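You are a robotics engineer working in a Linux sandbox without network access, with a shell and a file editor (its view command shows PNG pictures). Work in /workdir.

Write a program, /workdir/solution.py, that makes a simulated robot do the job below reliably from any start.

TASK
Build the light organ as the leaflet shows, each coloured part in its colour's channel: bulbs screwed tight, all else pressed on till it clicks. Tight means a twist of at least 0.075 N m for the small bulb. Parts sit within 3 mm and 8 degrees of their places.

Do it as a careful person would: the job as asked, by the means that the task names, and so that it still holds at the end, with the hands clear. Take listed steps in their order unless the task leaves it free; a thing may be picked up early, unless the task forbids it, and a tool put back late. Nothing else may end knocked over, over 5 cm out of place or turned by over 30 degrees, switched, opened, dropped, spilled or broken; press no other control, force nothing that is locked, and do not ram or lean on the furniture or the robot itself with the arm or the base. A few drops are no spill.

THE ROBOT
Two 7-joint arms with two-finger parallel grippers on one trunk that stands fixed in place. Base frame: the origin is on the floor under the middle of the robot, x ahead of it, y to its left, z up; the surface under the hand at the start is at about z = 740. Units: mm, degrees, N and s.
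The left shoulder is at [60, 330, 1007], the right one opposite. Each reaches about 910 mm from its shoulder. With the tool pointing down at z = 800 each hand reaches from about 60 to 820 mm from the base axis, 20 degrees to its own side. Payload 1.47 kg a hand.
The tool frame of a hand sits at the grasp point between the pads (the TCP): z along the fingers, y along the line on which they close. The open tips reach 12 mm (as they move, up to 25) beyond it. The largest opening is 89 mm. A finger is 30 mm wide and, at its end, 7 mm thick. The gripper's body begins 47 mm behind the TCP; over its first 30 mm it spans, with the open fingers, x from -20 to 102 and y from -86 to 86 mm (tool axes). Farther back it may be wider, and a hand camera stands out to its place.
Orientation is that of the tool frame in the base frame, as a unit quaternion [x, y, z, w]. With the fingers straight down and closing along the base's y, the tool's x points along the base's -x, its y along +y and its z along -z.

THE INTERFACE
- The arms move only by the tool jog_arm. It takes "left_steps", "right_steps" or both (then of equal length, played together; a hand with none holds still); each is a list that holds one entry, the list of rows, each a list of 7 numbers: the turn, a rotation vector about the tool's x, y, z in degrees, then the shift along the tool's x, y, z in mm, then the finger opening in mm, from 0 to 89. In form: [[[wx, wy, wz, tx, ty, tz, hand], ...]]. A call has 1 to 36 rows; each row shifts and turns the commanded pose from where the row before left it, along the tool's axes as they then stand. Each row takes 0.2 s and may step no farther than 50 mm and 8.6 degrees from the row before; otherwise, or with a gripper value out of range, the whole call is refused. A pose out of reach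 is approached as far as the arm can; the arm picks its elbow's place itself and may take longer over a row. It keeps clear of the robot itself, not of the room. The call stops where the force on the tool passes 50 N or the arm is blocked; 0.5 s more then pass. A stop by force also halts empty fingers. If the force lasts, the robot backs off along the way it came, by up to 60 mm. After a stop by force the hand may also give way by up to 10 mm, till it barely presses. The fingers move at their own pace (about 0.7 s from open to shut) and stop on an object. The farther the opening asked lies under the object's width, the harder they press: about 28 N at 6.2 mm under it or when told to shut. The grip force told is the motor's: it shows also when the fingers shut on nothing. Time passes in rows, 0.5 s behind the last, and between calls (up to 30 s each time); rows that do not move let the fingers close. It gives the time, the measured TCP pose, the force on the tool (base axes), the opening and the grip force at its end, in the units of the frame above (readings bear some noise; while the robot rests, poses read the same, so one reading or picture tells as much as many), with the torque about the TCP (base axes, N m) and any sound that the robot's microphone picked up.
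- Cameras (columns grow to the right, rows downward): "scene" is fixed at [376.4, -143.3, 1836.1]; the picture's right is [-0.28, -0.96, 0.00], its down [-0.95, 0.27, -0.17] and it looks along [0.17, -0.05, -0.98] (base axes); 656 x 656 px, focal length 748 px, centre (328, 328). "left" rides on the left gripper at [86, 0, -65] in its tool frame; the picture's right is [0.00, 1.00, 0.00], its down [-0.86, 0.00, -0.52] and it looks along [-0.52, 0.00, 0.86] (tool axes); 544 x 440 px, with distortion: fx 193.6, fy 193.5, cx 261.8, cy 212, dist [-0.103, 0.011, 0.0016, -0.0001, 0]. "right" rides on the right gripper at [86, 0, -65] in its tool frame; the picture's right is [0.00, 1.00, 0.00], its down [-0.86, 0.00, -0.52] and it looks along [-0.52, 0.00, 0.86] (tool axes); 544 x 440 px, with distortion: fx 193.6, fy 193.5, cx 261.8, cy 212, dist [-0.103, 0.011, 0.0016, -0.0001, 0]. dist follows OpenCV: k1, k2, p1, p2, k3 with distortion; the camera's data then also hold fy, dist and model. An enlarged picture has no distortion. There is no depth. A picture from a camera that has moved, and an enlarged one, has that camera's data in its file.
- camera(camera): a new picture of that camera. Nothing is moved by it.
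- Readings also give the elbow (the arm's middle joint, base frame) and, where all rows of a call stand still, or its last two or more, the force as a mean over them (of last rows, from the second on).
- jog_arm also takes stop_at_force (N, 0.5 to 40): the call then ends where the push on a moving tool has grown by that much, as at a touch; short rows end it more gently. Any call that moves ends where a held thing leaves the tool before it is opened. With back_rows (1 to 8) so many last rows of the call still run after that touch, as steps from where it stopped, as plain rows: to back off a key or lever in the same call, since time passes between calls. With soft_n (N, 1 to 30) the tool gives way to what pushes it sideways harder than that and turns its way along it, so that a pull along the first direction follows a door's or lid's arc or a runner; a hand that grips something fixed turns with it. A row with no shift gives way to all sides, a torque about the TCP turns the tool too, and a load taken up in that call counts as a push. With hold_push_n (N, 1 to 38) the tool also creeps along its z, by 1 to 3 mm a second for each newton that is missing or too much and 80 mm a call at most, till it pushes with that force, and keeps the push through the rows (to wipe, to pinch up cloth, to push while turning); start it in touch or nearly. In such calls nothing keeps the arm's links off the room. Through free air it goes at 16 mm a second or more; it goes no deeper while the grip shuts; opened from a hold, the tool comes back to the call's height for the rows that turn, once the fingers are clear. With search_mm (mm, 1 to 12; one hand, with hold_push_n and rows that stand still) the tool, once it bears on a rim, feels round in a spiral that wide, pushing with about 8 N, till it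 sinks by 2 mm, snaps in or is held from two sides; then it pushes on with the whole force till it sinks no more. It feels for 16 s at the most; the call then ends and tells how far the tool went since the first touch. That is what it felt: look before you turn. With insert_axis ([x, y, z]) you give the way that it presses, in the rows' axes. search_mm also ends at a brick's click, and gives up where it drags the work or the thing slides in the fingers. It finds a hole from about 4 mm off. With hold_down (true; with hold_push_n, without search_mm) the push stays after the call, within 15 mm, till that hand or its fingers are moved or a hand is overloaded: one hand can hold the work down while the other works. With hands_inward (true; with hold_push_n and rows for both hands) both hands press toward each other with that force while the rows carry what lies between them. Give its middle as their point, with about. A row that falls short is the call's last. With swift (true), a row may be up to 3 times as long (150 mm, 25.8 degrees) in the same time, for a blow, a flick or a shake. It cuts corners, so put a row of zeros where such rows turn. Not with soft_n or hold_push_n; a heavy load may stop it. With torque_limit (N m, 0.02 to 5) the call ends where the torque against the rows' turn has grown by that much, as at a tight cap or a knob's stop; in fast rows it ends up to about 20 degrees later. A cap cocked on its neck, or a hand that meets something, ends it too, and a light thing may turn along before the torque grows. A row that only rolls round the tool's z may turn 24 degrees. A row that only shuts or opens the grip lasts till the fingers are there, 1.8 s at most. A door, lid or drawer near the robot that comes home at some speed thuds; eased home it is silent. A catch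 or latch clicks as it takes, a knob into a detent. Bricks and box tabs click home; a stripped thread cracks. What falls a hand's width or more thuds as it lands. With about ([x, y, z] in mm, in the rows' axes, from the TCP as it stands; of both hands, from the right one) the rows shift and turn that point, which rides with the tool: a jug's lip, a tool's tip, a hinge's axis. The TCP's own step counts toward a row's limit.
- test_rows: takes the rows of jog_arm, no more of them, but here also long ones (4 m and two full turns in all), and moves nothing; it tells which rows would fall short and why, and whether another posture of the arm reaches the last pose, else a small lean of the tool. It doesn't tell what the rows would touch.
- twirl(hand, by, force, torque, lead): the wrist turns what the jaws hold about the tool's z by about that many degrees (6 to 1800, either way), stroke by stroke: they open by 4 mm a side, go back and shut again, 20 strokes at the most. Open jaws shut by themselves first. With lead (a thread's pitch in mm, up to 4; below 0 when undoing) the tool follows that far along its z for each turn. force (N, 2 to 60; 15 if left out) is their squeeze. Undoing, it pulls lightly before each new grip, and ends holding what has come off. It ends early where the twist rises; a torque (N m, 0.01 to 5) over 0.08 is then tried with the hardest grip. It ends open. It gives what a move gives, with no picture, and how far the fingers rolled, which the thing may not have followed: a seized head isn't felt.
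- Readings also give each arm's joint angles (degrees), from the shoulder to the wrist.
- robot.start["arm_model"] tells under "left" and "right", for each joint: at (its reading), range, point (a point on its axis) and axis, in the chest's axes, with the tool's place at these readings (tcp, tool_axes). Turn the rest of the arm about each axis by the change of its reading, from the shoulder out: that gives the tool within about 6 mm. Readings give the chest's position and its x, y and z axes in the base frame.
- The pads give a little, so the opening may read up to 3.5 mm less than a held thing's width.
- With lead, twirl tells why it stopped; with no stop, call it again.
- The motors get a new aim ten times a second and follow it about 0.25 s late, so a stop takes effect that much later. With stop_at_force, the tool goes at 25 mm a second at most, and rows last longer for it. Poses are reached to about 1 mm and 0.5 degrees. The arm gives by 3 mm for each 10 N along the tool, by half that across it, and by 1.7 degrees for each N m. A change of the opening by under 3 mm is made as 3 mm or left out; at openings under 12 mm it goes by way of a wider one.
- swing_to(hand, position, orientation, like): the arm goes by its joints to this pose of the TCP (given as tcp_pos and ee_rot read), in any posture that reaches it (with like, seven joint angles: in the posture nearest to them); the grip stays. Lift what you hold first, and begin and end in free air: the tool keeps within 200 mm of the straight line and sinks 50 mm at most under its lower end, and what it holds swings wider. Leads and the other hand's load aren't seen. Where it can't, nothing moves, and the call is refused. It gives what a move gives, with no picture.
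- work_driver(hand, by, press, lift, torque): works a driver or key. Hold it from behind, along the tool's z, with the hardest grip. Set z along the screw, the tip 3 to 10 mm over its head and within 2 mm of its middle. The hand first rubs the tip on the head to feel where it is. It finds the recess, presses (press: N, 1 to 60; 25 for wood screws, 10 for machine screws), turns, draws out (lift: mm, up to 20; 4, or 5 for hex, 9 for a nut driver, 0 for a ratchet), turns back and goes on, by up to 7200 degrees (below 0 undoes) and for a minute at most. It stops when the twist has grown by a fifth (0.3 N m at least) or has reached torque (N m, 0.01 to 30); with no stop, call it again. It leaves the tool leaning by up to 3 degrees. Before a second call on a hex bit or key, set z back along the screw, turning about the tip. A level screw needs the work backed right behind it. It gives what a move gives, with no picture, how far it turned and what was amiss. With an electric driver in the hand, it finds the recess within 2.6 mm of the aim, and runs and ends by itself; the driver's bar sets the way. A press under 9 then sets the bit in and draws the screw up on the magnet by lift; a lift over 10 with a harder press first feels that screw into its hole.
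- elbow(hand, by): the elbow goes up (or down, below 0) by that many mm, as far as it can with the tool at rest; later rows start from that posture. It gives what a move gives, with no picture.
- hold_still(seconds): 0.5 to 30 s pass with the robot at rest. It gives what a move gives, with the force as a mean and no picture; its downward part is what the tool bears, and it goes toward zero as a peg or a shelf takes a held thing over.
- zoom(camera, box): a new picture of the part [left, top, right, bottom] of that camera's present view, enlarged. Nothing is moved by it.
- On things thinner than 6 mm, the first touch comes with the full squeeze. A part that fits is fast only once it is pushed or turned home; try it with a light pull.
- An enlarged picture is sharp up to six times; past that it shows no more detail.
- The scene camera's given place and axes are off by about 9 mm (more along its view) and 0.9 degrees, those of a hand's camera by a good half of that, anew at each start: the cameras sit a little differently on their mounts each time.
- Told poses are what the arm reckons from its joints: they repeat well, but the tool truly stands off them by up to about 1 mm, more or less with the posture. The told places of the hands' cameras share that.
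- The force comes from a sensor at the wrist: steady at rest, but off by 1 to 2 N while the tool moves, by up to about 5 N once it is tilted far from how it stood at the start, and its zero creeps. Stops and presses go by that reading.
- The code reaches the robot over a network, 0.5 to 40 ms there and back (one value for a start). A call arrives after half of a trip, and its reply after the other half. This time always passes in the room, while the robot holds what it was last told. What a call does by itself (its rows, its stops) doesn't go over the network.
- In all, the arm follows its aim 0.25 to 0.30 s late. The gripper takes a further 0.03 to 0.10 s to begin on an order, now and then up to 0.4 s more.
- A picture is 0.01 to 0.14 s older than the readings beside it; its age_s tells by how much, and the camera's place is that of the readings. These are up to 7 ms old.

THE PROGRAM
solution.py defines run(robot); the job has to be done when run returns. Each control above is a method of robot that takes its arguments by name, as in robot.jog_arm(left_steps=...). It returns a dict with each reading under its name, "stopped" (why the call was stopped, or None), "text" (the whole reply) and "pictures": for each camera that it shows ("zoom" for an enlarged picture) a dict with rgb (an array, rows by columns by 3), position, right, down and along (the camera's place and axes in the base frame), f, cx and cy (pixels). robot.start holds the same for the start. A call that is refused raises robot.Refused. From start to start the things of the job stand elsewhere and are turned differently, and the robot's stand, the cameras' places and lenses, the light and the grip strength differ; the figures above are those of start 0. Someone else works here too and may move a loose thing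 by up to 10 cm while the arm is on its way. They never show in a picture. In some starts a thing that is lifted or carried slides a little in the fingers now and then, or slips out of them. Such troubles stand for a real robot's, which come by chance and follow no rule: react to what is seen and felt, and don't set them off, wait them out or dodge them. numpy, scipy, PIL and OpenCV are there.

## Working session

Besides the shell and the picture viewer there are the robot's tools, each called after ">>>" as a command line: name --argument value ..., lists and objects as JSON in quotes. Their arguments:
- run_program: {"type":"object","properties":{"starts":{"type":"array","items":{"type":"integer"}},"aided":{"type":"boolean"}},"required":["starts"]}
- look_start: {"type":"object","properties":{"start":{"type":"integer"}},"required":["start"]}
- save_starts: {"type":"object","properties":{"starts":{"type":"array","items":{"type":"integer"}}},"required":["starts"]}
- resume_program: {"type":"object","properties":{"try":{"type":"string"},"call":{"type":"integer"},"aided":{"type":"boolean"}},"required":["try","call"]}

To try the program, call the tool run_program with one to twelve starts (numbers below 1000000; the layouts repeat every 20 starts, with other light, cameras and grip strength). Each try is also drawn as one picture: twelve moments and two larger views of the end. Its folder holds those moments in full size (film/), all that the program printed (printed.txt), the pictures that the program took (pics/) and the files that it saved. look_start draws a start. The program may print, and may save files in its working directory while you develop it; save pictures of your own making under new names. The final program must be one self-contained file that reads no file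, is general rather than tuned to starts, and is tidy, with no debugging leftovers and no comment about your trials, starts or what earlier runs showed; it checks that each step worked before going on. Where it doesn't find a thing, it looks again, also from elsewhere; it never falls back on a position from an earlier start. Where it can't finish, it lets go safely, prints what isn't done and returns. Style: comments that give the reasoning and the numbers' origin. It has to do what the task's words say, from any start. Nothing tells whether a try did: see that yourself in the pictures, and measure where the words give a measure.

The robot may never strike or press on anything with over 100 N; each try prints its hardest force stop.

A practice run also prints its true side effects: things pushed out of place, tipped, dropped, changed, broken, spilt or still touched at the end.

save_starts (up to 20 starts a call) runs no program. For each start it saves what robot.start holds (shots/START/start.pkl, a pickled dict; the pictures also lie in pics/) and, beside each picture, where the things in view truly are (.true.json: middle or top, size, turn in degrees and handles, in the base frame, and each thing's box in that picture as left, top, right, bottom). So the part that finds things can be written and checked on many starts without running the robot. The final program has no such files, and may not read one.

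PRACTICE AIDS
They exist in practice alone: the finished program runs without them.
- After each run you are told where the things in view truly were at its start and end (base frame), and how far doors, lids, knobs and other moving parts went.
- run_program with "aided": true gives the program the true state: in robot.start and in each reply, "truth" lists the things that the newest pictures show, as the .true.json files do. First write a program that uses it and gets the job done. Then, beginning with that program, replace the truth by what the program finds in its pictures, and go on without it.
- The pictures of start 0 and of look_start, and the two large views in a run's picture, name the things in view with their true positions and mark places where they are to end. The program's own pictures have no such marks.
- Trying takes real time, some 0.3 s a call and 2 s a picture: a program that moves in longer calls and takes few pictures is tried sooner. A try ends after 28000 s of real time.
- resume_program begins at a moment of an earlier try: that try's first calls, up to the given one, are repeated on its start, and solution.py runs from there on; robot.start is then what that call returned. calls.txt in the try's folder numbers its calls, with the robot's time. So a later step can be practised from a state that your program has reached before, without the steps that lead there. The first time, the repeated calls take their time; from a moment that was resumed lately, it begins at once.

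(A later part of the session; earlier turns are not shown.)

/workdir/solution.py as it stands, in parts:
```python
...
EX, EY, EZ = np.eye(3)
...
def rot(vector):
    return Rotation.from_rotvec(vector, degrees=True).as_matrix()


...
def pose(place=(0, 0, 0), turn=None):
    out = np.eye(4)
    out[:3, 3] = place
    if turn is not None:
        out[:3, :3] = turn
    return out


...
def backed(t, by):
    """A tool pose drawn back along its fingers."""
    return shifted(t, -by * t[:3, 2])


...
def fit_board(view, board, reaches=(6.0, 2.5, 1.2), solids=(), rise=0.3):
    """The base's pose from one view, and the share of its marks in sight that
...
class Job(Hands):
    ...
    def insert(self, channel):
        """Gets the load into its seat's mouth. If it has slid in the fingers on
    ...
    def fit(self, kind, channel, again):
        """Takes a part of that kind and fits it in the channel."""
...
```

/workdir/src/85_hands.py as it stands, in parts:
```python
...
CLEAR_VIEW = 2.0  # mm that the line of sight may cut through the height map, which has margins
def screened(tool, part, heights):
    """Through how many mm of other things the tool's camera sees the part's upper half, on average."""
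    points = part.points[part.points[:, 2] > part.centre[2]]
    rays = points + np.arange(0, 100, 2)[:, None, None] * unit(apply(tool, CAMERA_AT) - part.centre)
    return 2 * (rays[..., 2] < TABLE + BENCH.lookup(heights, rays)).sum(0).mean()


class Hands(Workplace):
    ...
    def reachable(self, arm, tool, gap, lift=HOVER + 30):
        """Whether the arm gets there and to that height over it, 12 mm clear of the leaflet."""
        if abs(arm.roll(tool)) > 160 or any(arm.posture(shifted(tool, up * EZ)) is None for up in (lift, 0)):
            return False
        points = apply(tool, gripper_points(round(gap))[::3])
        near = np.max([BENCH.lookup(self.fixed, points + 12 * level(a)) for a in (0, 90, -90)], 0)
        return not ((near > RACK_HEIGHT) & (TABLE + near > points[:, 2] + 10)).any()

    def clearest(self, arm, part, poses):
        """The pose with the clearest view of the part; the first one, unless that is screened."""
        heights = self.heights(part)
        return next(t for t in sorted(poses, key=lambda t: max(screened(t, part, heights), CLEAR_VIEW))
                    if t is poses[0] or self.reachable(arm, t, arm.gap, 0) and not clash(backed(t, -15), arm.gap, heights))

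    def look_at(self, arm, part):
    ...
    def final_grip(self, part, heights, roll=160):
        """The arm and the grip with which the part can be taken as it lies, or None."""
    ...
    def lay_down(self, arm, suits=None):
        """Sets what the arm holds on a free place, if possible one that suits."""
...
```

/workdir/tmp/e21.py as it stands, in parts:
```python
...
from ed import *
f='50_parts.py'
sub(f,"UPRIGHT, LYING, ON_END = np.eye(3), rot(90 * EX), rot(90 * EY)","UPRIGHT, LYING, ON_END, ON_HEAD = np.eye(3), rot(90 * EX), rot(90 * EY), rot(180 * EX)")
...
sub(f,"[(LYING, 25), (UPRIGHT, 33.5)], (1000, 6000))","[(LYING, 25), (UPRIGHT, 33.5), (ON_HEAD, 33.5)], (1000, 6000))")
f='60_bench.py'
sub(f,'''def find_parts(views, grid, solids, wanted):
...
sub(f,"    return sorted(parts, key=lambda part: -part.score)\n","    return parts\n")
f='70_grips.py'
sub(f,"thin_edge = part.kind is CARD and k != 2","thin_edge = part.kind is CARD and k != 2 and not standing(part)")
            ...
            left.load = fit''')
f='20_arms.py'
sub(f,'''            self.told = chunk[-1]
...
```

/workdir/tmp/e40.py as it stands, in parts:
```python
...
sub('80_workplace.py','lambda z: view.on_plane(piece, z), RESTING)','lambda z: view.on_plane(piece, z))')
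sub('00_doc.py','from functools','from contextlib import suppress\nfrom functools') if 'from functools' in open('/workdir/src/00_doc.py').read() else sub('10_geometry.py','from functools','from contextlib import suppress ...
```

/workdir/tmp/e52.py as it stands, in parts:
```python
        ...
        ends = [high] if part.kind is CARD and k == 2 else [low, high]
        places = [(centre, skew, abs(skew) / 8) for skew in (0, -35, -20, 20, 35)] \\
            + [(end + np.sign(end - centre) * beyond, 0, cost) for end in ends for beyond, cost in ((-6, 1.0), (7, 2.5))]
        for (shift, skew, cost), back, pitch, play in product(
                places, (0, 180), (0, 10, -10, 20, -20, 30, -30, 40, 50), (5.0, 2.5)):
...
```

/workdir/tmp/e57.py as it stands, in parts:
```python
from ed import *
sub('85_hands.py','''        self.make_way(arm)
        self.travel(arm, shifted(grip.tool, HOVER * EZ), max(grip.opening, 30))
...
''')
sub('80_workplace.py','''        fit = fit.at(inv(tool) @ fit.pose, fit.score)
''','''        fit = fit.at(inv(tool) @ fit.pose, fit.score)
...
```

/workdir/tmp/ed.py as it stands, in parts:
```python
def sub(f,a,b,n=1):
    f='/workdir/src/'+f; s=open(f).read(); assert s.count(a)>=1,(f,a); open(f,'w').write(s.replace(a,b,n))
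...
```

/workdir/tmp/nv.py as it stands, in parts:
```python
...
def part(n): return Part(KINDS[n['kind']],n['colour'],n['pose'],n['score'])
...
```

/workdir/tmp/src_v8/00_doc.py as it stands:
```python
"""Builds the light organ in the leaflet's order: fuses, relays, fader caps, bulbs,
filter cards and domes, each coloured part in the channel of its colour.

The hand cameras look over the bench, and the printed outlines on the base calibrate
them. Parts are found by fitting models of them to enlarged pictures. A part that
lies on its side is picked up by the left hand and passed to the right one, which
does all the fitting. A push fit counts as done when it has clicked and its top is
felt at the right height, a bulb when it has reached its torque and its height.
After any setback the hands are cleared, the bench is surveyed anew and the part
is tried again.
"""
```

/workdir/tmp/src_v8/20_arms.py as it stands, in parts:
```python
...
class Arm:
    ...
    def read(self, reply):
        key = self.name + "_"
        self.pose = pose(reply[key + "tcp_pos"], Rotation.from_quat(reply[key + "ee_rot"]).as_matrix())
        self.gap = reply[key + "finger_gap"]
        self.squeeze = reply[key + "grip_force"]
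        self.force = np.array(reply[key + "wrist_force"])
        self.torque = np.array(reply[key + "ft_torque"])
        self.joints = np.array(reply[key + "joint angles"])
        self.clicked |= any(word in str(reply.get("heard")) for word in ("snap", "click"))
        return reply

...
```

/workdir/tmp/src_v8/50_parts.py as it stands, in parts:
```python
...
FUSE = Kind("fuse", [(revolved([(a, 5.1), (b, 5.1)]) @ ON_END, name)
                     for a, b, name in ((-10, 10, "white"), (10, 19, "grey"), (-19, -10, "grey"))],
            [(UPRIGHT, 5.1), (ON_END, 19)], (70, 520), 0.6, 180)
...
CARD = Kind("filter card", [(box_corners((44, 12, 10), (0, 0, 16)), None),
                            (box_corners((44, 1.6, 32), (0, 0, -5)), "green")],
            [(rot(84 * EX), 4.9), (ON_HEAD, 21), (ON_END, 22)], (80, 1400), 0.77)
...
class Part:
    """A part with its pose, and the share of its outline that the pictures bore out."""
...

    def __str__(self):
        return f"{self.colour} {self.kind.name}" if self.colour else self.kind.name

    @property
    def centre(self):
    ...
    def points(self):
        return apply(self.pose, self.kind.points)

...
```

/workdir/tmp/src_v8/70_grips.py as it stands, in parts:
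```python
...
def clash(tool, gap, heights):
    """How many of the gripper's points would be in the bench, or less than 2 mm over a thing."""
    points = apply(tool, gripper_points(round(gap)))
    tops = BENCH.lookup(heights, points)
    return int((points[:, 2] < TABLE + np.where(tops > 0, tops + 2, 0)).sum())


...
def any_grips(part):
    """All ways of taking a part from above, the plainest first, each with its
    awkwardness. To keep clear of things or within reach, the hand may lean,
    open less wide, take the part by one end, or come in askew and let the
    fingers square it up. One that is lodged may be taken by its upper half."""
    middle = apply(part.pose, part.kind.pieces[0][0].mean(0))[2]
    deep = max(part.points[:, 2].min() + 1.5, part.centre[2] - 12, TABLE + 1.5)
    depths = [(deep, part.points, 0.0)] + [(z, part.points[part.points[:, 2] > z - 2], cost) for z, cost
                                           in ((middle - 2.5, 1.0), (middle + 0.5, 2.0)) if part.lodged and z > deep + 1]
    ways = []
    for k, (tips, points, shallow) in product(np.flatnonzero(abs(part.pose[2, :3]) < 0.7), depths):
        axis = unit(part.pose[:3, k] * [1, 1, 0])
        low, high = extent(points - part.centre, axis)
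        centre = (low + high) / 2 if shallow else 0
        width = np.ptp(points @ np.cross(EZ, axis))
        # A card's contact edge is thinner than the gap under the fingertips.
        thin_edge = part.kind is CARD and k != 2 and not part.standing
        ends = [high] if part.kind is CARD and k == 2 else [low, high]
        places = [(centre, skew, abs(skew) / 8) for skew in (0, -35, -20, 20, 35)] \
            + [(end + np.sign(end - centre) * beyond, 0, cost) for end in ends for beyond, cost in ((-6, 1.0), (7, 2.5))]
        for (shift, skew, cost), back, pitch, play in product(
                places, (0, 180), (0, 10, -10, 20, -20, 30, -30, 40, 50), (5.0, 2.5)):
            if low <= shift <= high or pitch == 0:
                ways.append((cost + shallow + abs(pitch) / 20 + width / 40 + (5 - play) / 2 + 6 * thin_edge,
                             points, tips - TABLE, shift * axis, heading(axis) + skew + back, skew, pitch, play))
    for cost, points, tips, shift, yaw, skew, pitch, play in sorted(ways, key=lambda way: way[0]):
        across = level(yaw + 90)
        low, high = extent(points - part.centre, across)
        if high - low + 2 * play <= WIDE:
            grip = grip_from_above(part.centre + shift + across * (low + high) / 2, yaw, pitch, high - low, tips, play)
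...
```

```bash
cd /workdir && for n in 1102 1196 1207 1430 1531 1726; do sed -n ${n}p solution.py; done; grep -n '{part}\|{fit}\|{load}\|str(part' solution.py | head -3; grep -n "#" solution.py | sed 's/^[0-9]*:.*# //' | grep -v '^----' | sed -n 1,200p | awk 'length>25' | cut -c1-130 | head -120
```

```text
                np.maximum(heights, np.minimum(1.8 * back, 320), out=heights, where=abs(span - length / 2) < length / 2 + 6)
                                           in ((middle - 2.5, 1.0), (middle + 0.5, 2.0)) if part.lodged and z > deep + 1]
            + [(end + np.sign(end - centre) * beyond, 0, cost) for end in ends for beyond, cost in ((-6, 1.0), (7, 2.5))]
            board, share = max((board, share), fit_board(view, self.board, (14, 6, 2.5, 1.2), solids), key=lambda fit: fit[1])
                    if t is poses[0] or self.reachable(arm, t, arm.gap, 0) and not clash(backed(t, -15), arm.gap, heights))
            return self.lay_down(arm, lambda there, heights: not there.top_known or self.final_grip(there, heights, 120))
Geometry. A pose is a 4 x 4 matrix; lengths are mm and angles degrees.
height of the bench, from the robot's description
hand camera in the tool frame
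half the width of a finger
just inside the limits of jog_arm
Force per mm that the aim lies beyond a touch (outwards, sideways, up), as felt
on the bench. Aiming straight down also pushes outwards, which jams a card.
the left arm is the mirror image
whether a click was heard since this was last cleared
the part in the fingers, in the tool frame
how the tool is turned when the load can be set down
the elbow is straight at 23 degrees; stay clear of that
the robot's own aim is now where the tool is
the bench's blue, the white balance of every picture
told with more digits than the tool's own pose
pixels from the picture's border
The light organ's base. Its frame lies in the middle of the board's top,
with x from the red to the blue channel and y towards the lamp sockets.
All of its measures are taken from enlarged pictures.
the printed outline of a channel
the broad band with the channel's name
What stands on the board in each channel, as convex point sets: relay frame,
fader, fuse holder, card slot, and the lamp socket with its foot.
thin lines only, not the coloured parts
The loose parts. Each has its frame in its middle, turned as the board's
frame is once it is fitted. Their measures are taken from enlarged pictures.
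the points of its outline that were borne out, less half of the others
the outline of a box does not tell its top
whether it lies on or against something
if that is the base, its pose in the base's frame
a part on the bench may only slide and turn about z
one that lies on something may tilt as well
one that stands in the mouth of its seat
what the arm's reckoning differs by between views
What lies where on the bench
all that either arm can reach
the tallest of the wooden racks; also taken for small things
the neighbour's valves and posts, by their shift between two views
Shadows darken by up to a third, and edges shift by a few pixels.
bench -0.42, tape 0.2, wood 0.5
by how much the closing fingers will turn the part
whether the part has to be held just so
of the corner that is lowest
the pad's ends at the point's height, from that corner
A card's contact edge is thinner than the gap under the fingertips.
How far down from a part's top the right hand's tips reach. A fuse is held by
its ends, just over its axis, since fingers at its sides would land on the clips.
The left hand's grip on a lying part: where the middle of the fingers is along
the part's axis, and how high their tips are over the bench. Fingers that
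cross need 2 mm between them; a card or a dome is wide enough for both pairs.
Where each arm is out of the other one's way, wherever that works.
Views of the base from all round: the hand's roll and pitch, and the camera's distance.
Views of the whole bench from 380 mm, overlapping so that each place is in about
four. The rows are the camera's x and the hand's pitch; the last one looks ahead.
glare and what is hidden change with the viewpoint
heights of what is no part of the kit
the cells of the small things among that
the parts at home, in the base's frame
how often the bench has been looked over
places where taking a part has failed
Nothing has fallen yet, so a bulb that seems to stand is a washer or a valve.
a doubtful one stays on the map, but within reach
A hand's own camera looks between its fingers and cannot tell how far off the part is.
Little of a part stands out of the left hand, but colours show against its fingers.
Getting a part into the right hand, its top towards the wrist
where a part goes from hand to hand
there, the way from the part's top to its foot
from here the hand camera sees the place of a grip, 30 degrees from above
mm that the line of sight may cut through the height map, which has margins
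whatever else was seen in its place was a piece of it
Deep shade can hide half of the outline. Less will do for a part that was clear
from another side and has not moved, or that is still the best find after a failure.
blank faces come to 0.2 at most, print to 0.27 at least
of two alike, the one at hand
stays on the list if the arm does not get there
it has settled in some way of its own
In the order of the leaflet's steps.
parts begin to slide in the fingers at 25 N
push fits take up to 45 N, and a move stops at 50 N
N m; a third more than the task asks, for what the wrist feels besides
a bulb sinks by this much in a turn
for each part so far: what its aim hangs on, and by how much it was off
pairs of a kind and a channel
earlier views of the base, each with the base's pose and how many parts were on it
The last two arise where a picture holds nothing that can be fitted.
round; the fingers go between the neighbours
the first three keep the estimate modest
the two heights lie close; on an end plate, that end bears the push
The clips lead a fuse in sideways, but it can land on an end plate. The
push then acts at that end, and it is set down again towards the other.
held by its ends, it is hidden from the left camera
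Pale parts are hard to make out against the base; a slide of theirs shows at the touch.
the weakest push fit holds 5 N; the arm gives 1 mm for 3 N
Its shiny ends falsify height and tilt. It lies level, on the board or on a holder.
stays on the list if anything goes wrong
one end mostly rests on its plate, so it must not be pressed
fingers that are losing their load go on closing
```

```bash
cd /workdir && cat > tmp/e58.py <<'E'
from ed import *
import re
sub('60_bench.py','''                np.maximum(heights, np.minimum(1.8 * back, 320), out=heights, where=abs(span - length / 2) < length / 2 + 6)
''','''                behind = abs(span - length / 2) < length / 2 + 6
                np.maximum(heights, np.minimum(1.8 * back, 320), out=heights, where=behind)
''')
sub('70_grips.py','''    depths = [(deep, part.points, 0.0)] + [(z, part.points[part.points[:, 2] > z - 2], cost) for z, cost
                                           in ((middle - 2.5, 1.0), (middle + 0.5, 2.0)) if part.lodged and z > deep + 1]
''','''    depths = [(deep, part.points, 0.0)]
    for z, cost in ((middle - 2.5, 1.0), (middle + 0.5, 2.0)):
        if part.lodged and z > deep + 1:
            depths.append((z, part.points[part.points[:, 2] > z - 2], cost))
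''')
sub('70_grips.py','''        places = [(centre, skew, abs(skew) / 8) for skew in (0, -35, -20, 20, 35)] \\
            + [(end + np.sign(end - centre) * beyond, 0, cost) for end in ends for beyond, cost in ((-6, 1.0), (7, 2.5))]
''','''        places = [(centre, skew, abs(skew) / 8) for skew in (0, -35, -20, 20, 35)]
        places += [(end + np.sign(end - centre) * beyond, 0, cost)
                   for end in ends for beyond, cost in ((-6, 1.0), (7, 2.5))]
''')
sub('80_workplace.py','''            board, share = max((board, share), fit_board(view, self.board, (14, 6, 2.5, 1.2), solids), key=lambda fit: fit[1])
''','''            wider = fit_board(view, self.board, (14, 6, 2.5, 1.2), solids)
            board, share = max((board, share), wider, key=lambda fit: fit[1])
''')
sub('85_hands.py','''        return next(t for t in sorted(poses, key=lambda t: max(screened(t, part, heights), CLEAR_VIEW))
                    if t is poses[0] or self.reachable(arm, t, arm.gap, 0) and not clash(backed(t, -15), arm.gap, heights))
''','''        ranked = sorted(poses, key=lambda t: max(screened(t, part, heights), CLEAR_VIEW))
        return next(t for t in ranked if t is poses[0]
                    or self.reachable(arm, t, arm.gap, 0) and not clash(backed(t, -15), arm.gap, heights))
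''')
sub('85_hands.py','''            return self.lay_down(arm, lambda there, heights: not there.top_known or self.final_grip(there, heights, 120))
''','''            return self.lay_down(arm, lambda laid, heights: not laid.top_known or self.final_grip(laid, heights, 120))
''')
sub('50_parts.py','''    def __str__(self):
        return f"{self.colour} {self.kind.name}" if self.colour else self.kind.name

''','')
sub('20_arms.py','''        self.squeeze = reply[key + "grip_force"]
''','')
sub('00_doc.py','''After any setback the hands are cleared, the bench is surveyed anew and the part
is tried again.''','''After any setback the hands are cleared, the bench and the base are searched anew
and the part is tried again.''')
E
(cd tmp && python3 e58.py); grep -n "squeeze" src/* exp/h.py exp/full.py | head -3; python3 build.py final; awk 'length>120' solution.py | wc -l; python3 - <<'E'
import sys; sys.path.insert(0,'/workdir')
from solution import *
p=Part(FUSE,None,pose([500,0,767])); p.lodged=True
print(len(list(any_grips(p))), len(list(any_grips(Part(CARD,'red',pose([500,0,745],rot(84*EX)))))))
E
rm -rf __pycache__ tmp/src_v8; cp -r src tmp/src_v8; cp solution.py tmp/solution_v8_final.py; md5sum solution.py
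```

```text
0
1560 480
6ae878e1f38f32c19c0fa446d14d3b76  solution.py
```

>>> run_program --starts '[2000,2001,2002,2003,2004,2005,2006,2007,2008,2009]'

```text
start 2000: the program ran to its end; ended at 2138 s after 1147 calls; force stops 0; side effects: none; picture: runs/035_start2000/film.png
truly, at the start (base frame, mm): light organ base middle [400.0, -249.0, 761.0], turned -162.0 degrees; red filter card middle [398.0, -439.0, 745.0], turned -60.0 degrees; cartridge fuse middle [765.0, -236.0, 745.0], turned 71.0 degrees; lamp relay middle [461.0, -52.0, 748.0], turned 87.0 degrees; red fader cap middle [791.0, -313.0, 747.0], turned -89.0 degrees; small bulb middle [690.0, -128.0, 753.0], turned -99.0 degrees; red lamp dome middle [617.0, -291.0, 765.0], turned -44.0 degrees; yellow filter card middle [704.0, -197.0, 745.0], turned 173.0 degrees; cartridge fuse middle [533.0, 45.0, 745.0], turned -134.0 degrees; lamp relay middle [768.0, 53.0, 748.0], turned 80.0 degrees; yellow fader cap middle [476.0, -493.0, 747.0], turned 161.0 degrees; small bulb middle [741.0, -34.0, 753.0], turned -108.0 degrees; yellow lamp dome middle [761.0, -404.0, 765.0], turned -56.0 degrees; blue filter card middle [704.0, -272.0, 745.0], turned 36.0 degrees; cartridge fuse middle [595.0, 6.0, 745.0], turned -84.0 degrees; lamp relay middle [385.0, 81.0, 748.0], turned -157.0 degrees
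truly, at the end (base frame, mm): light organ base middle [398.0, -250.0, 761.0], turned -163.0 degrees; red filter card middle [468.0, -233.0, 787.0], turned 18.0 degrees; cartridge fuse middle [391.0, -227.0, 773.0], turned 17.0 degrees; lamp relay middle [328.0, -213.0, 772.0], turned 17.0 degrees; red fader cap middle [433.0, -183.0, 780.0], turned -163.0 degrees; small bulb middle [412.0, -296.0, 792.0], turned -155.0 degrees; red lamp dome middle [481.0, -274.0, 796.0], turned 21.0 degrees; yellow filter card middle [400.0, -255.0, 786.0], turned 17.0 degrees; cartridge fuse middle [459.0, -206.0, 773.0], turned 17.0 degrees; lamp relay middle [465.0, -170.0, 772.0], turned 17.0 degrees; yellow fader cap middle [364.0, -204.0, 780.0], turned -163.0 degrees; small bulb middle [481.0, -274.0, 792.0], turned -163.0 degrees; yellow lamp dome middle [412.0, -296.0, 796.0], turned 13.0 degrees; blue filter card middle [331.0, -276.0, 786.0], turned 18.0 degrees; cartridge fuse middle [322.0, -249.0, 773.0], turned -163.0 degrees; lamp relay middle [397.0, -192.0, 772.0], turned 17.0 degrees
The light organ is built.

start 2001: the program ran to its end; ended at 2133 s after 1227 calls; force stops 0; side effects: none; picture: runs/035_start2001/film.png
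truly, at the start (base frame, mm): light organ base middle [583.0, -336.0, 761.0], turned -92.0 degrees; red filter card middle [667.0, -504.0, 745.0], turned -4.0 degrees; cartridge fuse middle [466.0, 14.0, 745.0], turned 40.0 degrees; lamp relay middle [570.0, -26.0, 748.0], turned -95.0 degrees; red fader cap middle [783.0, -489.0, 747.0], turned -158.0 degrees; small bulb middle [766.0, -370.0, 753.0], turned -67.0 degrees; red lamp dome middle [720.0, -255.0, 765.0], turned 177.0 degrees; yellow filter card middle [645.0, -728.0, 745.0], turned 167.0 degrees; cartridge fuse middle [599.0, -81.0, 745.0], turned 82.0 degrees; lamp relay middle [457.0, -228.0, 748.0], turned -140.0 degrees; yellow fader cap middle [491.0, -600.0, 747.0], turned 177.0 degrees; small bulb middle [510.0, -50.0, 753.0], turned 102.0 degrees; yellow lamp dome middle [758.0, -613.0, 765.0], turned 152.0 degrees; blue filter card middle [441.0, -486.0, 745.0], turned -8.0 degrees; cartridge fuse middle [397.0, -383.0, 745.0], turned 85.0 degrees; lamp relay middle [701.0, -361.0, 748.0], turned -78.0 degrees
truly, at the end (base frame, mm): light organ base middle [581.0, -338.0, 761.0], turned -93.0 degrees; red filter card middle [589.0, -266.0, 786.0], turned 87.0 degrees; cartridge fuse middle [561.0, -265.0, 773.0], turned 87.0 degrees; lamp relay middle [522.0, -391.0, 772.0], turned -93.0 degrees; red fader cap middle [530.0, -282.0, 780.0], turned -93.0 degrees; small bulb middle [629.0, -340.0, 791.0], turned -101.0 degrees; red lamp dome middle [633.0, -268.0, 796.0], turned 92.0 degrees; yellow filter card middle [586.0, -338.0, 786.0], turned 87.0 degrees; cartridge fuse middle [557.0, -336.0, 773.0], turned 87.0 degrees; lamp relay middle [530.0, -247.0, 772.0], turned 87.0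 degrees; yellow fader cap middle [526.0, -354.0, 780.0], turned 87.0 degrees; small bulb middle [633.0, -268.0, 792.0], turned -93.0 degrees; yellow lamp dome middle [629.0, -340.0, 796.0], turned 84.0 degrees; blue filter card middle [582.0, -410.0, 786.0], turned -93.0 degrees; cartridge fuse middle [553.0, -409.0, 773.0], turned 87.0 degrees; lamp relay middle [526.0, -319.0, 772.0], turned 87.0 degrees
The light organ is built.

start 2002: the program ran to its end; ended at 2692 s after 1544 calls; force stops 1, the hardest at 50 N; side effects: none; picture: runs/035_start2002/film.png
truly, at the start (base frame, mm): light organ base middle [578.0, -240.0, 761.0], turned -90.0 degrees; red filter card middle [759.0, -412.0, 745.0], turned 55.0 degrees; cartridge fuse middle [432.0, -156.0, 745.0], turned 101.0 degrees; lamp relay middle [773.0, 77.0, 748.0], turned 90.0 degrees; red fader cap middle [700.0, -251.0, 747.0], turned 149.0 degrees; small bulb middle [354.0, 95.0, 753.0], turned -96.0 degrees; red lamp dome middle [492.0, -540.0, 765.0], turned -72.0 degrees; yellow filter card middle [721.0, -515.0, 745.0], turned -155.0 degrees; cartridge fuse middle [725.0, -323.0, 745.0], turned -107.0 degrees; lamp relay middle [769.0, -205.0, 748.0], turned -141.0 degrees; yellow fader cap middle [770.0, -323.0, 747.0], turned -40.0 degrees; small bulb middle [696.0, -201.0, 753.0], turned -158.0 degrees; yellow lamp dome middle [621.0, -544.0, 765.0], turned -70.0 degrees; blue filter card middle [352.0, -353.0, 745.0], turned 179.0 degrees; cartridge fuse middle [603.0, -107.0, 745.0], turned 8.0 degrees; lamp relay middle [387.0, -117.0, 748.0], turned 24.0 degrees
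truly, at the end (base frame, mm): light organ base middle [579.0, -241.0, 761.0], turned -90.0 degrees; red filter card middle [584.0, -169.0, 786.0], turned 90.0 degrees; cartridge fuse middle [555.0, -168.0, 773.0], turned 90.0 degrees; lamp relay middle [523.0, -152.0, 772.0], turned 90.0 degrees; red fader cap middle [525.0, -187.0, 780.0], turned -89.0 degrees; small bulb middle [627.0, -169.0, 792.0], turned -86.0 degrees; red lamp dome middle [627.0, -169.0, 796.0], turned 79.0 degrees; yellow filter card middle [584.0, -241.0, 786.0], turned 90.0 degrees; cartridge fuse middle [555.0, -241.0, 773.0], turned -90.0 degrees; lamp relay middle [522.0, -296.0, 772.0], turned 91.0 degrees; yellow fader cap middle [525.0, -259.0, 780.0], turned -90.0 degrees; yellow lamp dome middle [627.0, -241.0, 796.0], turned 78.0 degrees; blue filter card middle [583.0, -313.0, 786.0], turned 90.0 degrees; cartridge fuse middle [554.0, -313.0, 773.0], turned -90.0 degrees; lamp relay middle [523.0, -224.0, 772.0], turned 90.0 degrees; blue fader cap middle [524.0, -331.0, 780.0], turned -90.0 degrees
The fuse of the red channel: the fingers met something on their way down
The fuse of the yellow channel: the fingers met something on their way down
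The fuse of the blue channel: the fingers met something on their way down
The filter card of the yellow channel: it has slipped out of the fingers
The light organ is built.

start 2003: the program ran to its end; ended at 2216 s after 1221 calls; force stops 0; side effects: none; picture: runs/035_start2003/film.png
truly, at the start (base frame, mm): light organ base middle [578.0, -240.0, 761.0], turned -90.0 degrees; red filter card middle [740.0, -299.0, 745.0], turned -118.0 degrees; cartridge fuse middle [709.0, -229.0, 745.0], turned 139.0 degrees; lamp relay middle [487.0, 91.0, 748.0], turned -28.0 degrees; red fader cap middle [870.0, -506.0, 747.0], turned 43.0 degrees; small bulb middle [392.0, -190.0, 753.0], turned -114.0 degrees; red lamp dome middle [703.0, -423.0, 765.0], turned -101.0 degrees; yellow filter card middle [682.0, -510.0, 745.0], turned 109.0 degrees; cartridge fuse middle [567.0, 57.0, 745.0], turned 10.0 degrees; lamp relay middle [341.0, -143.0, 748.0], turned 67.0 degrees; yellow fader cap middle [774.0, -484.0, 747.0], turned -34.0 degrees; small bulb middle [424.0, -104.0, 753.0], turned 33.0 degrees; yellow lamp dome middle [582.0, -588.0, 765.0], turned 67.0 degrees; blue filter card middle [453.0, -440.0, 745.0], turned 124.0 degrees; cartridge fuse middle [453.0, -303.0, 745.0], turned -89.0 degrees; lamp relay middle [519.0, 2.0, 748.0], turned 90.0 degrees
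truly, at the end (base frame, mm): light organ base middle [577.0, -239.0, 761.0], turned -90.0 degrees; red filter card middle [582.0, -167.0, 786.0], turned 90.0 degrees; cartridge fuse middle [553.0, -311.0, 773.0], turned 90.0 degrees; lamp relay middle [521.0, -224.0, 772.0], turned 90.0 degrees; red fader cap middle [523.0, -187.0, 780.0], turned 90.0 degrees; small bulb middle [625.0, -311.0, 791.0], turned -81.0 degrees; red lamp dome middle [625.0, -167.0, 796.0], turned 81.0 degrees; yellow filter card middle [582.0, -239.0, 786.0], turned 90.0 degrees; cartridge fuse middle [553.0, -240.0, 773.0], turned -90.0 degrees; lamp relay middle [521.0, -296.0, 772.0], turned 90.0 degrees; yellow fader cap middle [523.0, -259.0, 780.0], turned -90.0 degrees; small bulb middle [625.0, -167.0, 791.0], turned -85.0 degrees; yellow lamp dome middle [625.0, -239.0, 796.0], turned 102.0 degrees; blue filter card middle [582.0, -312.0, 787.0], turned 90.0 degrees; cartridge fuse middle [553.0, -168.0, 773.0], turned -90.0 degrees; lamp relay middle [521.0, -152.0, 772.0], turned 90.0 degrees
The fuse of the red channel: the fingers closed to 0.0 mm instead of 38
The light organ is built.

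start 2004: the program ran to its end; ended at 2604 s after 1481 calls; force stops 0; side effects: none; picture: runs/035_start2004/film.png
truly, at the start (base frame, mm): light organ base middle [470.0, -212.0, 761.0], turned 179.0 degrees; red filter card middle [758.0, -184.0, 745.0], turned -114.0 degrees; cartridge fuse middle [470.0, -376.0, 745.0], turned 162.0 degrees; lamp relay middle [835.0, 39.0, 748.0], turned 144.0 degrees; red fader cap middle [423.0, -338.0, 747.0], turned -99.0 degrees; small bulb middle [778.0, -253.0, 753.0], turned -39.0 degrees; red lamp dome middle [727.0, -388.0, 765.0], turned 170.0 degrees; yellow filter card middle [564.0, -398.0, 748.0], turned -118.0 degrees; cartridge fuse middle [719.0, -99.0, 745.0], turned 162.0 degrees; lamp relay middle [500.0, 65.0, 748.0], turned -94.0 degrees; yellow fader cap middle [474.0, -575.0, 747.0], turned -21.0 degrees; small bulb middle [646.0, -126.0, 753.0], turned -135.0 degrees; yellow lamp dome middle [718.0, -613.0, 765.0], turned -172.0 degrees; blue filter card middle [366.0, -471.0, 745.0], turned -152.0 degrees; cartridge fuse middle [632.0, -349.0, 745.0], turned -123.0 degrees; lamp relay middle [631.0, -298.0, 748.0], turned -3.0 degrees
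truly, at the end (base frame, mm): light organ base middle [468.0, -213.0, 761.0], turned 178.0 degrees; red filter card middle [540.0, -221.0, 786.0], turned 178.0 degrees; cartridge fuse middle [468.0, -189.0, 773.0], turned 178.0 degrees; lamp relay middle [414.0, -156.0, 772.0], turned -2.0 degrees; red fader cap middle [523.0, -161.0, 780.0], turned 178.0 degrees; small bulb middle [394.0, -259.0, 792.0], turned 3.0 degrees; red lamp dome middle [538.0, -264.0, 796.0], turned 167.0 degrees; yellow filter card middle [468.0, -219.0, 786.0], turned -2.0 degrees; cartridge fuse middle [541.0, -192.0, 773.0], turned 178.0 degrees; lamp relay middle [558.0, -160.0, 772.0], turned -2.0 degrees; yellow fader cap middle [451.0, -159.0, 780.0], turned -2.0 degrees; small bulb middle [538.0, -264.0, 791.0], turned 12.0 degrees; yellow lamp dome middle [466.0, -261.0, 796.0], turned 173.0 degrees; blue filter card middle [396.0, -216.0, 786.0], turned -2.0 degrees; cartridge fuse middle [397.0, -187.0, 773.0], turned -2.0 degrees; lamp relay middle [486.0, -158.0, 772.0], turned -2.0 degrees
The bulb of the red channel: the fingers closed to 0.0 mm instead of 26
The filter card of the red channel: it has slipped out of the fingers
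The filter card of the yellow channel: it has slipped out of the fingers
The light organ is built.

start 2005: the program ran to its end; ended at 2007 s after 1131 calls; force stops 0; side effects: none; picture: runs/035_start2005/film.png
truly, at the start (base frame, mm): light organ base middle [546.0, -236.0, 761.0], turned -90.0 degrees; red filter card middle [492.0, -500.0, 745.0], turned -162.0 degrees; cartridge fuse middle [773.0, -73.0, 745.0], turned 158.0 degrees; lamp relay middle [565.0, 5.0, 748.0], turned -151.0 degrees; red fader cap middle [547.0, -540.0, 747.0], turned -154.0 degrees; small bulb middle [352.0, -52.0, 753.0], turned -133.0 degrees; red lamp dome middle [681.0, -593.0, 765.0], turned -73.0 degrees; yellow filter card middle [409.0, -289.0, 745.0], turned -56.0 degrees; cartridge fuse middle [547.0, 53.0, 745.0], turned -38.0 degrees; lamp relay middle [349.0, -140.0, 748.0], turned 142.0 degrees; yellow fader cap middle [686.0, -312.0, 747.0], turned 172.0 degrees; small bulb middle [466.0, 37.0, 753.0], turned -65.0 degrees; yellow lamp dome middle [764.0, -345.0, 765.0], turned -81.0 degrees; blue filter card middle [718.0, -426.0, 745.0], turned 164.0 degrees; cartridge fuse middle [712.0, -31.0, 745.0], turned 177.0 degrees; lamp relay middle [407.0, -107.0, 748.0], turned -89.0 degrees
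truly, at the end (base frame, mm): light organ base middle [545.0, -236.0, 761.0], turned -90.0 degrees; red filter card middle [549.0, -164.0, 787.0], turned 91.0 degrees; cartridge fuse middle [521.0, -308.0, 773.0], turned 90.0 degrees; lamp relay middle [489.0, -292.0, 772.0], turned 90.0 degrees; red fader cap middle [490.0, -183.0, 780.0], turned -90.0 degrees; small bulb middle [593.0, -235.0, 791.0], turned -87.0 degrees; red lamp dome middle [592.0, -163.0, 796.0], turned 86.0 degrees; yellow filter card middle [550.0, -236.0, 786.0], turned 91.0 degrees; cartridge fuse middle [520.0, -163.0, 774.0], turned -90.0 degrees; lamp relay middle [488.0, -148.0, 772.0], turned 91.0 degrees; yellow fader cap middle [491.0, -255.0, 781.0], turned -89.0 degrees; small bulb middle [593.0, -307.0, 792.0], turned -81.0 degrees; yellow lamp dome middle [593.0, -235.0, 796.0], turned 94.0 degrees; blue filter card middle [551.0, -308.0, 786.0], turned 91.0 degrees; cartridge fuse middle [521.0, -235.0, 773.0], turned 90.0 degrees; lamp relay middle [489.0, -220.0, 772.0], turned 90.0 degrees
The light organ is built.

start 2006: the program ran to its end; ended at 2099 s after 1180 calls; force stops 0; side effects: none; picture: runs/035_start2006/film.png
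truly, at the start (base frame, mm): light organ base middle [576.0, -251.0, 761.0], turned 0.0 degrees; red filter card middle [608.0, -527.0, 745.0], turned 157.0 degrees; cartridge fuse middle [527.0, -135.0, 745.0], turned 0.0 degrees; lamp relay middle [443.0, 79.0, 748.0], turned 166.0 degrees; red fader cap middle [787.0, -511.0, 747.0], turned 44.0 degrees; small bulb middle [358.0, -198.0, 753.0], turned 85.0 degrees; red lamp dome middle [504.0, -564.0, 765.0], turned 94.0 degrees; yellow filter card middle [767.0, -377.0, 745.0], turned 19.0 degrees; cartridge fuse middle [505.0, 93.0, 745.0], turned 96.0 degrees; lamp relay middle [420.0, -57.0, 748.0], turned -168.0 degrees; yellow fader cap middle [406.0, -484.0, 747.0], turned 136.0 degrees; small bulb middle [584.0, 3.0, 753.0], turned 84.0 degrees; yellow lamp dome middle [707.0, -539.0, 765.0], turned -135.0 degrees; blue filter card middle [332.0, -375.0, 745.0], turned -69.0 degrees; cartridge fuse middle [439.0, 28.0, 745.0], turned -36.0 degrees; lamp relay middle [703.0, 21.0, 748.0], turned -103.0 degrees
truly, at the end (base frame, mm): light organ base middle [576.0, -251.0, 761.0], turned 0.0 degrees; red filter card middle [503.0, -246.0, 786.0], turned 1.0 degrees; cartridge fuse middle [503.0, -275.0, 774.0], turned 0.0 degrees; lamp relay middle [632.0, -307.0, 772.0], turned 0.0 degrees; red fader cap middle [523.0, -305.0, 780.0], turned 1.0 degrees; small bulb middle [576.0, -203.0, 792.0], turned 11.0 degrees; red lamp dome middle [504.0, -203.0, 796.0], turned 174.0 degrees; yellow filter card middle [576.0, -246.0, 786.0], turned 1.0 degrees; cartridge fuse middle [575.0, -275.0, 773.0], turned -180.0 degrees; lamp relay middle [560.0, -307.0, 772.0], turned 0.0 degrees; yellow fader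 cap middle [595.0, -305.0, 780.0], turned -180.0 degrees; small bulb middle [648.0, -203.0, 792.0], turned 9.0 degrees; yellow lamp dome middle [576.0, -203.0, 796.0], turned -168.0 degrees; blue filter card middle [648.0, -246.0, 786.0], turned 0.0 degrees; cartridge fuse middle [647.0, -275.0, 773.0], turned 0.0 degrees; lamp relay middle [488.0, -307.0, 772.0], turned 0.0 degrees
The light organ is built.

start 2007: the program ran to its end; ended at 2241 s after 1273 calls; force stops 0; side effects: none; picture: runs/035_start2007/film.png
truly, at the start (base frame, mm): light organ base middle [628.0, -214.0, 761.0], turned -174.0 degrees; red filter card middle [356.0, -439.0, 745.0], turned -67.0 degrees; cartridge fuse middle [400.0, -110.0, 745.0], turned 104.0 degrees; lamp relay middle [391.0, -37.0, 748.0], turned 73.0 degrees; red fader cap middle [662.0, -452.0, 747.0], turned -77.0 degrees; small bulb middle [772.0, -58.0, 753.0], turned -48.0 degrees; red lamp dome middle [666.0, -387.0, 773.0], turned -87.0 degrees; yellow filter card middle [463.0, -212.0, 745.0], turned 72.0 degrees; cartridge fuse middle [524.0, 31.0, 745.0], turned 46.0 degrees; lamp relay middle [591.0, -16.0, 748.0], turned 19.0 degrees; yellow fader cap middle [455.0, -433.0, 747.0], turned -81.0 degrees; small bulb middle [750.0, 5.0, 753.0], turned -38.0 degrees; yellow lamp dome middle [740.0, -511.0, 765.0], turned 107.0 degrees; blue filter card middle [417.0, -293.0, 745.0], turned -38.0 degrees; cartridge fuse middle [775.0, 84.0, 745.0], turned -162.0 degrees; lamp relay middle [460.0, -134.0, 748.0], turned -149.0 degrees
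truly, at the end (base frame, mm): light organ base middle [626.0, -216.0, 761.0], turned -175.0 degrees; red filter card middle [698.0, -215.0, 787.0], turned 5.0 degrees; cartridge fuse middle [552.0, -199.0, 773.0], turned -175.0 degrees; lamp relay middle [636.0, -159.0, 772.0], turned 5.0 degrees; red fader cap middle [673.0, -158.0, 780.0], turned 5.0 degrees; small bulb middle [702.0, -257.0, 792.0], turned 22.0 degrees; red lamp dome middle [702.0, -257.0, 796.0], turned -26.0 degrees; yellow filter card middle [626.0, -221.0, 786.0], turned 6.0 degrees; cartridge fuse middle [695.0, -186.0, 773.0], turned 5.0 degrees; lamp relay middle [565.0, -166.0, 772.0], turned 6.0 degrees; yellow fader cap middle [602.0, -164.0, 780.0], turned 5.0 degrees; small bulb middle [630.0, -264.0, 792.0], turned 23.0 degrees; yellow lamp dome middle [630.0, -264.0, 796.0], turned 180.0 degrees; blue filter card middle [554.0, -228.0, 786.0], turned 6.0 degrees; cartridge fuse middle [623.0, -192.0, 773.0], turned -175.0 degrees; lamp relay middle [708.0, -152.0, 772.0], turned 5.0 degrees
The fuse of the red channel: the fingers closed to 0.0 mm instead of 38
The light organ is built.

start 2008: the program ran to its end; ended at 2211 s after 1248 calls; force stops 0; side effects: none; picture: runs/035_start2008/film.png
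truly, at the start (base frame, mm): light organ base middle [578.0, -240.0, 761.0], turned -90.0 degrees; red filter card middle [440.0, -205.0, 745.0], turned -39.0 degrees; cartridge fuse middle [416.0, -71.0, 745.0], turned 118.0 degrees; lamp relay middle [585.0, -1.0, 748.0], turned 77.0 degrees; red fader cap middle [446.0, -378.0, 747.0], turned -95.0 degrees; small bulb middle [745.0, -110.0, 753.0], turned -3.0 degrees; red lamp dome middle [684.0, -582.0, 765.0], turned 74.0 degrees; yellow filter card middle [461.0, -309.0, 745.0], turned 53.0 degrees; cartridge fuse middle [513.0, 36.0, 745.0], turned 73.0 degrees; lamp relay middle [731.0, -315.0, 748.0], turned -116.0 degrees; yellow fader cap middle [343.0, -346.0, 747.0], turned -115.0 degrees; small bulb middle [775.0, 51.0, 753.0], turned -20.0 degrees; yellow lamp dome middle [723.0, -465.0, 765.0], turned 145.0 degrees; blue filter card middle [770.0, -245.0, 745.0], turned 51.0 degrees; cartridge fuse middle [362.0, -178.0, 745.0], turned 166.0 degrees; lamp relay middle [736.0, -171.0, 748.0], turned 18.0 degrees
truly, at the end (base frame, mm): light organ base middle [578.0, -241.0, 761.0], turned -90.0 degrees; red filter card middle [583.0, -169.0, 786.0], turned 90.0 degrees; cartridge fuse middle [553.0, -313.0, 773.0], turned 90.0 degrees; lamp relay middle [521.0, -297.0, 772.0], turned 90.0 degrees; red fader cap middle [524.0, -188.0, 780.0], turned -90.0 degrees; small bulb middle [626.0, -241.0, 791.0], turned -71.0 degrees; red lamp dome middle [626.0, -169.0, 796.0], turned 101.0 degrees; yellow filter card middle [583.0, -241.0, 787.0], turned 90.0 degrees; cartridge fuse middle [554.0, -169.0, 773.0], turned 90.0 degrees; lamp relay middle [522.0, -153.0, 772.0], turned 90.0 degrees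; yellow fader cap middle [524.0, -260.0, 780.0], turned -90.0 degrees; small bulb middle [625.0, -313.0, 792.0], turned -97.0 degrees; yellow lamp dome middle [626.0, -241.0, 796.0], turned 96.0 degrees; blue filter card middle [582.0, -313.0, 786.0], turned 90.0 degrees; cartridge fuse middle [554.0, -241.0, 773.0], turned 90.0 degrees; lamp relay middle [522.0, -225.0, 772.0], turned 90.0 degrees
The light organ is built.

start 2009: the program ran to its end; ended at 2339 s after 1306 calls; force stops 1, the hardest at 50 N; side effects: none; picture: runs/035_start2009/film.png
truly, at the start (base frame, mm): light organ base middle [439.0, -244.0, 761.0], turned -167.0 degrees; red filter card middle [680.0, -147.0, 745.0], turned 177.0 degrees; cartridge fuse middle [488.0, 115.0, 745.0], turned 67.0 degrees; lamp relay middle [422.0, -8.0, 748.0], turned -178.0 degrees; red fader cap middle [632.0, -290.0, 747.0], turned -33.0 degrees; small bulb middle [665.0, 106.0, 753.0], turned 95.0 degrees; red lamp dome middle [712.0, -539.0, 765.0], turned 146.0 degrees; yellow filter card middle [706.0, -363.0, 745.0], turned -150.0 degrees; cartridge fuse middle [361.0, -86.0, 745.0], turned -28.0 degrees; lamp relay middle [716.0, -6.0, 748.0], turned 110.0 degrees; yellow fader cap middle [441.0, -382.0, 747.0], turned 39.0 degrees; small bulb middle [426.0, -68.0, 753.0], turned -171.0 degrees; yellow lamp dome middle [813.0, -508.0, 765.0], turned 75.0 degrees; blue filter card middle [731.0, -283.0, 745.0], turned 59.0 degrees; cartridge fuse middle [590.0, 46.0, 745.0], turned -38.0 degrees; lamp relay middle [735.0, -62.0, 748.0], turned -145.0 degrees
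truly, at the end (base frame, mm): light organ base middle [432.0, -251.0, 761.0], turned -170.0 degrees; red filter card middle [504.0, -244.0, 787.0], turned 10.0 degrees; cartridge fuse middle [499.0, -215.0, 773.0], turned -170.0 degrees; lamp relay middle [439.0, -193.0, 772.0], turned 10.0 degrees; red fader cap middle [475.0, -189.0, 780.0], turned 10.0 degrees; small bulb middle [441.0, -299.0, 792.0], turned -148.0 degrees; red lamp dome middle [512.0, -286.0, 796.0], turned 4.0 degrees; yellow filter card middle [433.0, -256.0, 786.0], turned 10.0 degrees; cartridge fuse middle [428.0, -228.0, 773.0], turned 10.0 degrees; lamp relay middle [368.0, -206.0, 772.0], turned 10.0 degrees; yellow fader cap middle [404.0, -201.0, 780.0], turned 10.0 degrees; small bulb middle [512.0, -286.0, 792.0], turned -161.0 degrees; yellow lamp dome middle [441.0, -299.0, 796.0], turned 9.0 degrees; blue filter card middle [362.0, -269.0, 786.0], turned 9.0 degrees; cartridge fuse middle [357.0, -240.0, 773.0], turned 10.0 degrees; lamp relay middle [509.0, -181.0, 772.0], turned 9.0 degrees
The filter card of the yellow channel: it has slipped out of the fingers
The filter card of the blue channel: it has slipped out of the fingers
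The light organ is built.
```

```bash
cd /workdir; ls runs/035_start2002 runs/035_start2002/film; ls runs/035_start2002/pics | wc -l; ls runs/035_start2002/pics | tail -6; ls runs | tail -12; head -c 600 runs/035_start2002/printed.txt; python3 -c "
import cv2; print(cv2.imread('runs/035_start2002/film.png').shape)"
```

```text
runs/035_start2002:
calls.txt
film
film.png
pics
printed.txt
solution.py

runs/035_start2002/film:
00_0s.png
01_50s.png
02_125s.png
03_255s.png
04_410s.png
05_644s.png
06_934s.png
07_1151s.png
08_1418s.png
09_1853s.png
10_2278s.png
11_2692s.png
678
977_zoom.json
977_zoom.png
979_zoom.json
979_zoom.png
992_zoom.json
992_zoom.png
034_start29
034_start31
035_start2000
035_start2001
035_start2002
035_start2003
035_start2004
035_start2005
035_start2006
035_start2007
035_start2008
035_start2009
The fuse of the red channel: the fingers met something on their way down
The fuse of the yellow channel: the fingers met something on their way down
The fuse of the blue channel: the fingers met something on their way down
The filter card of the yellow channel: it has slipped out of the fingers
The light organ is built.
(1000, 1280, 3)
```

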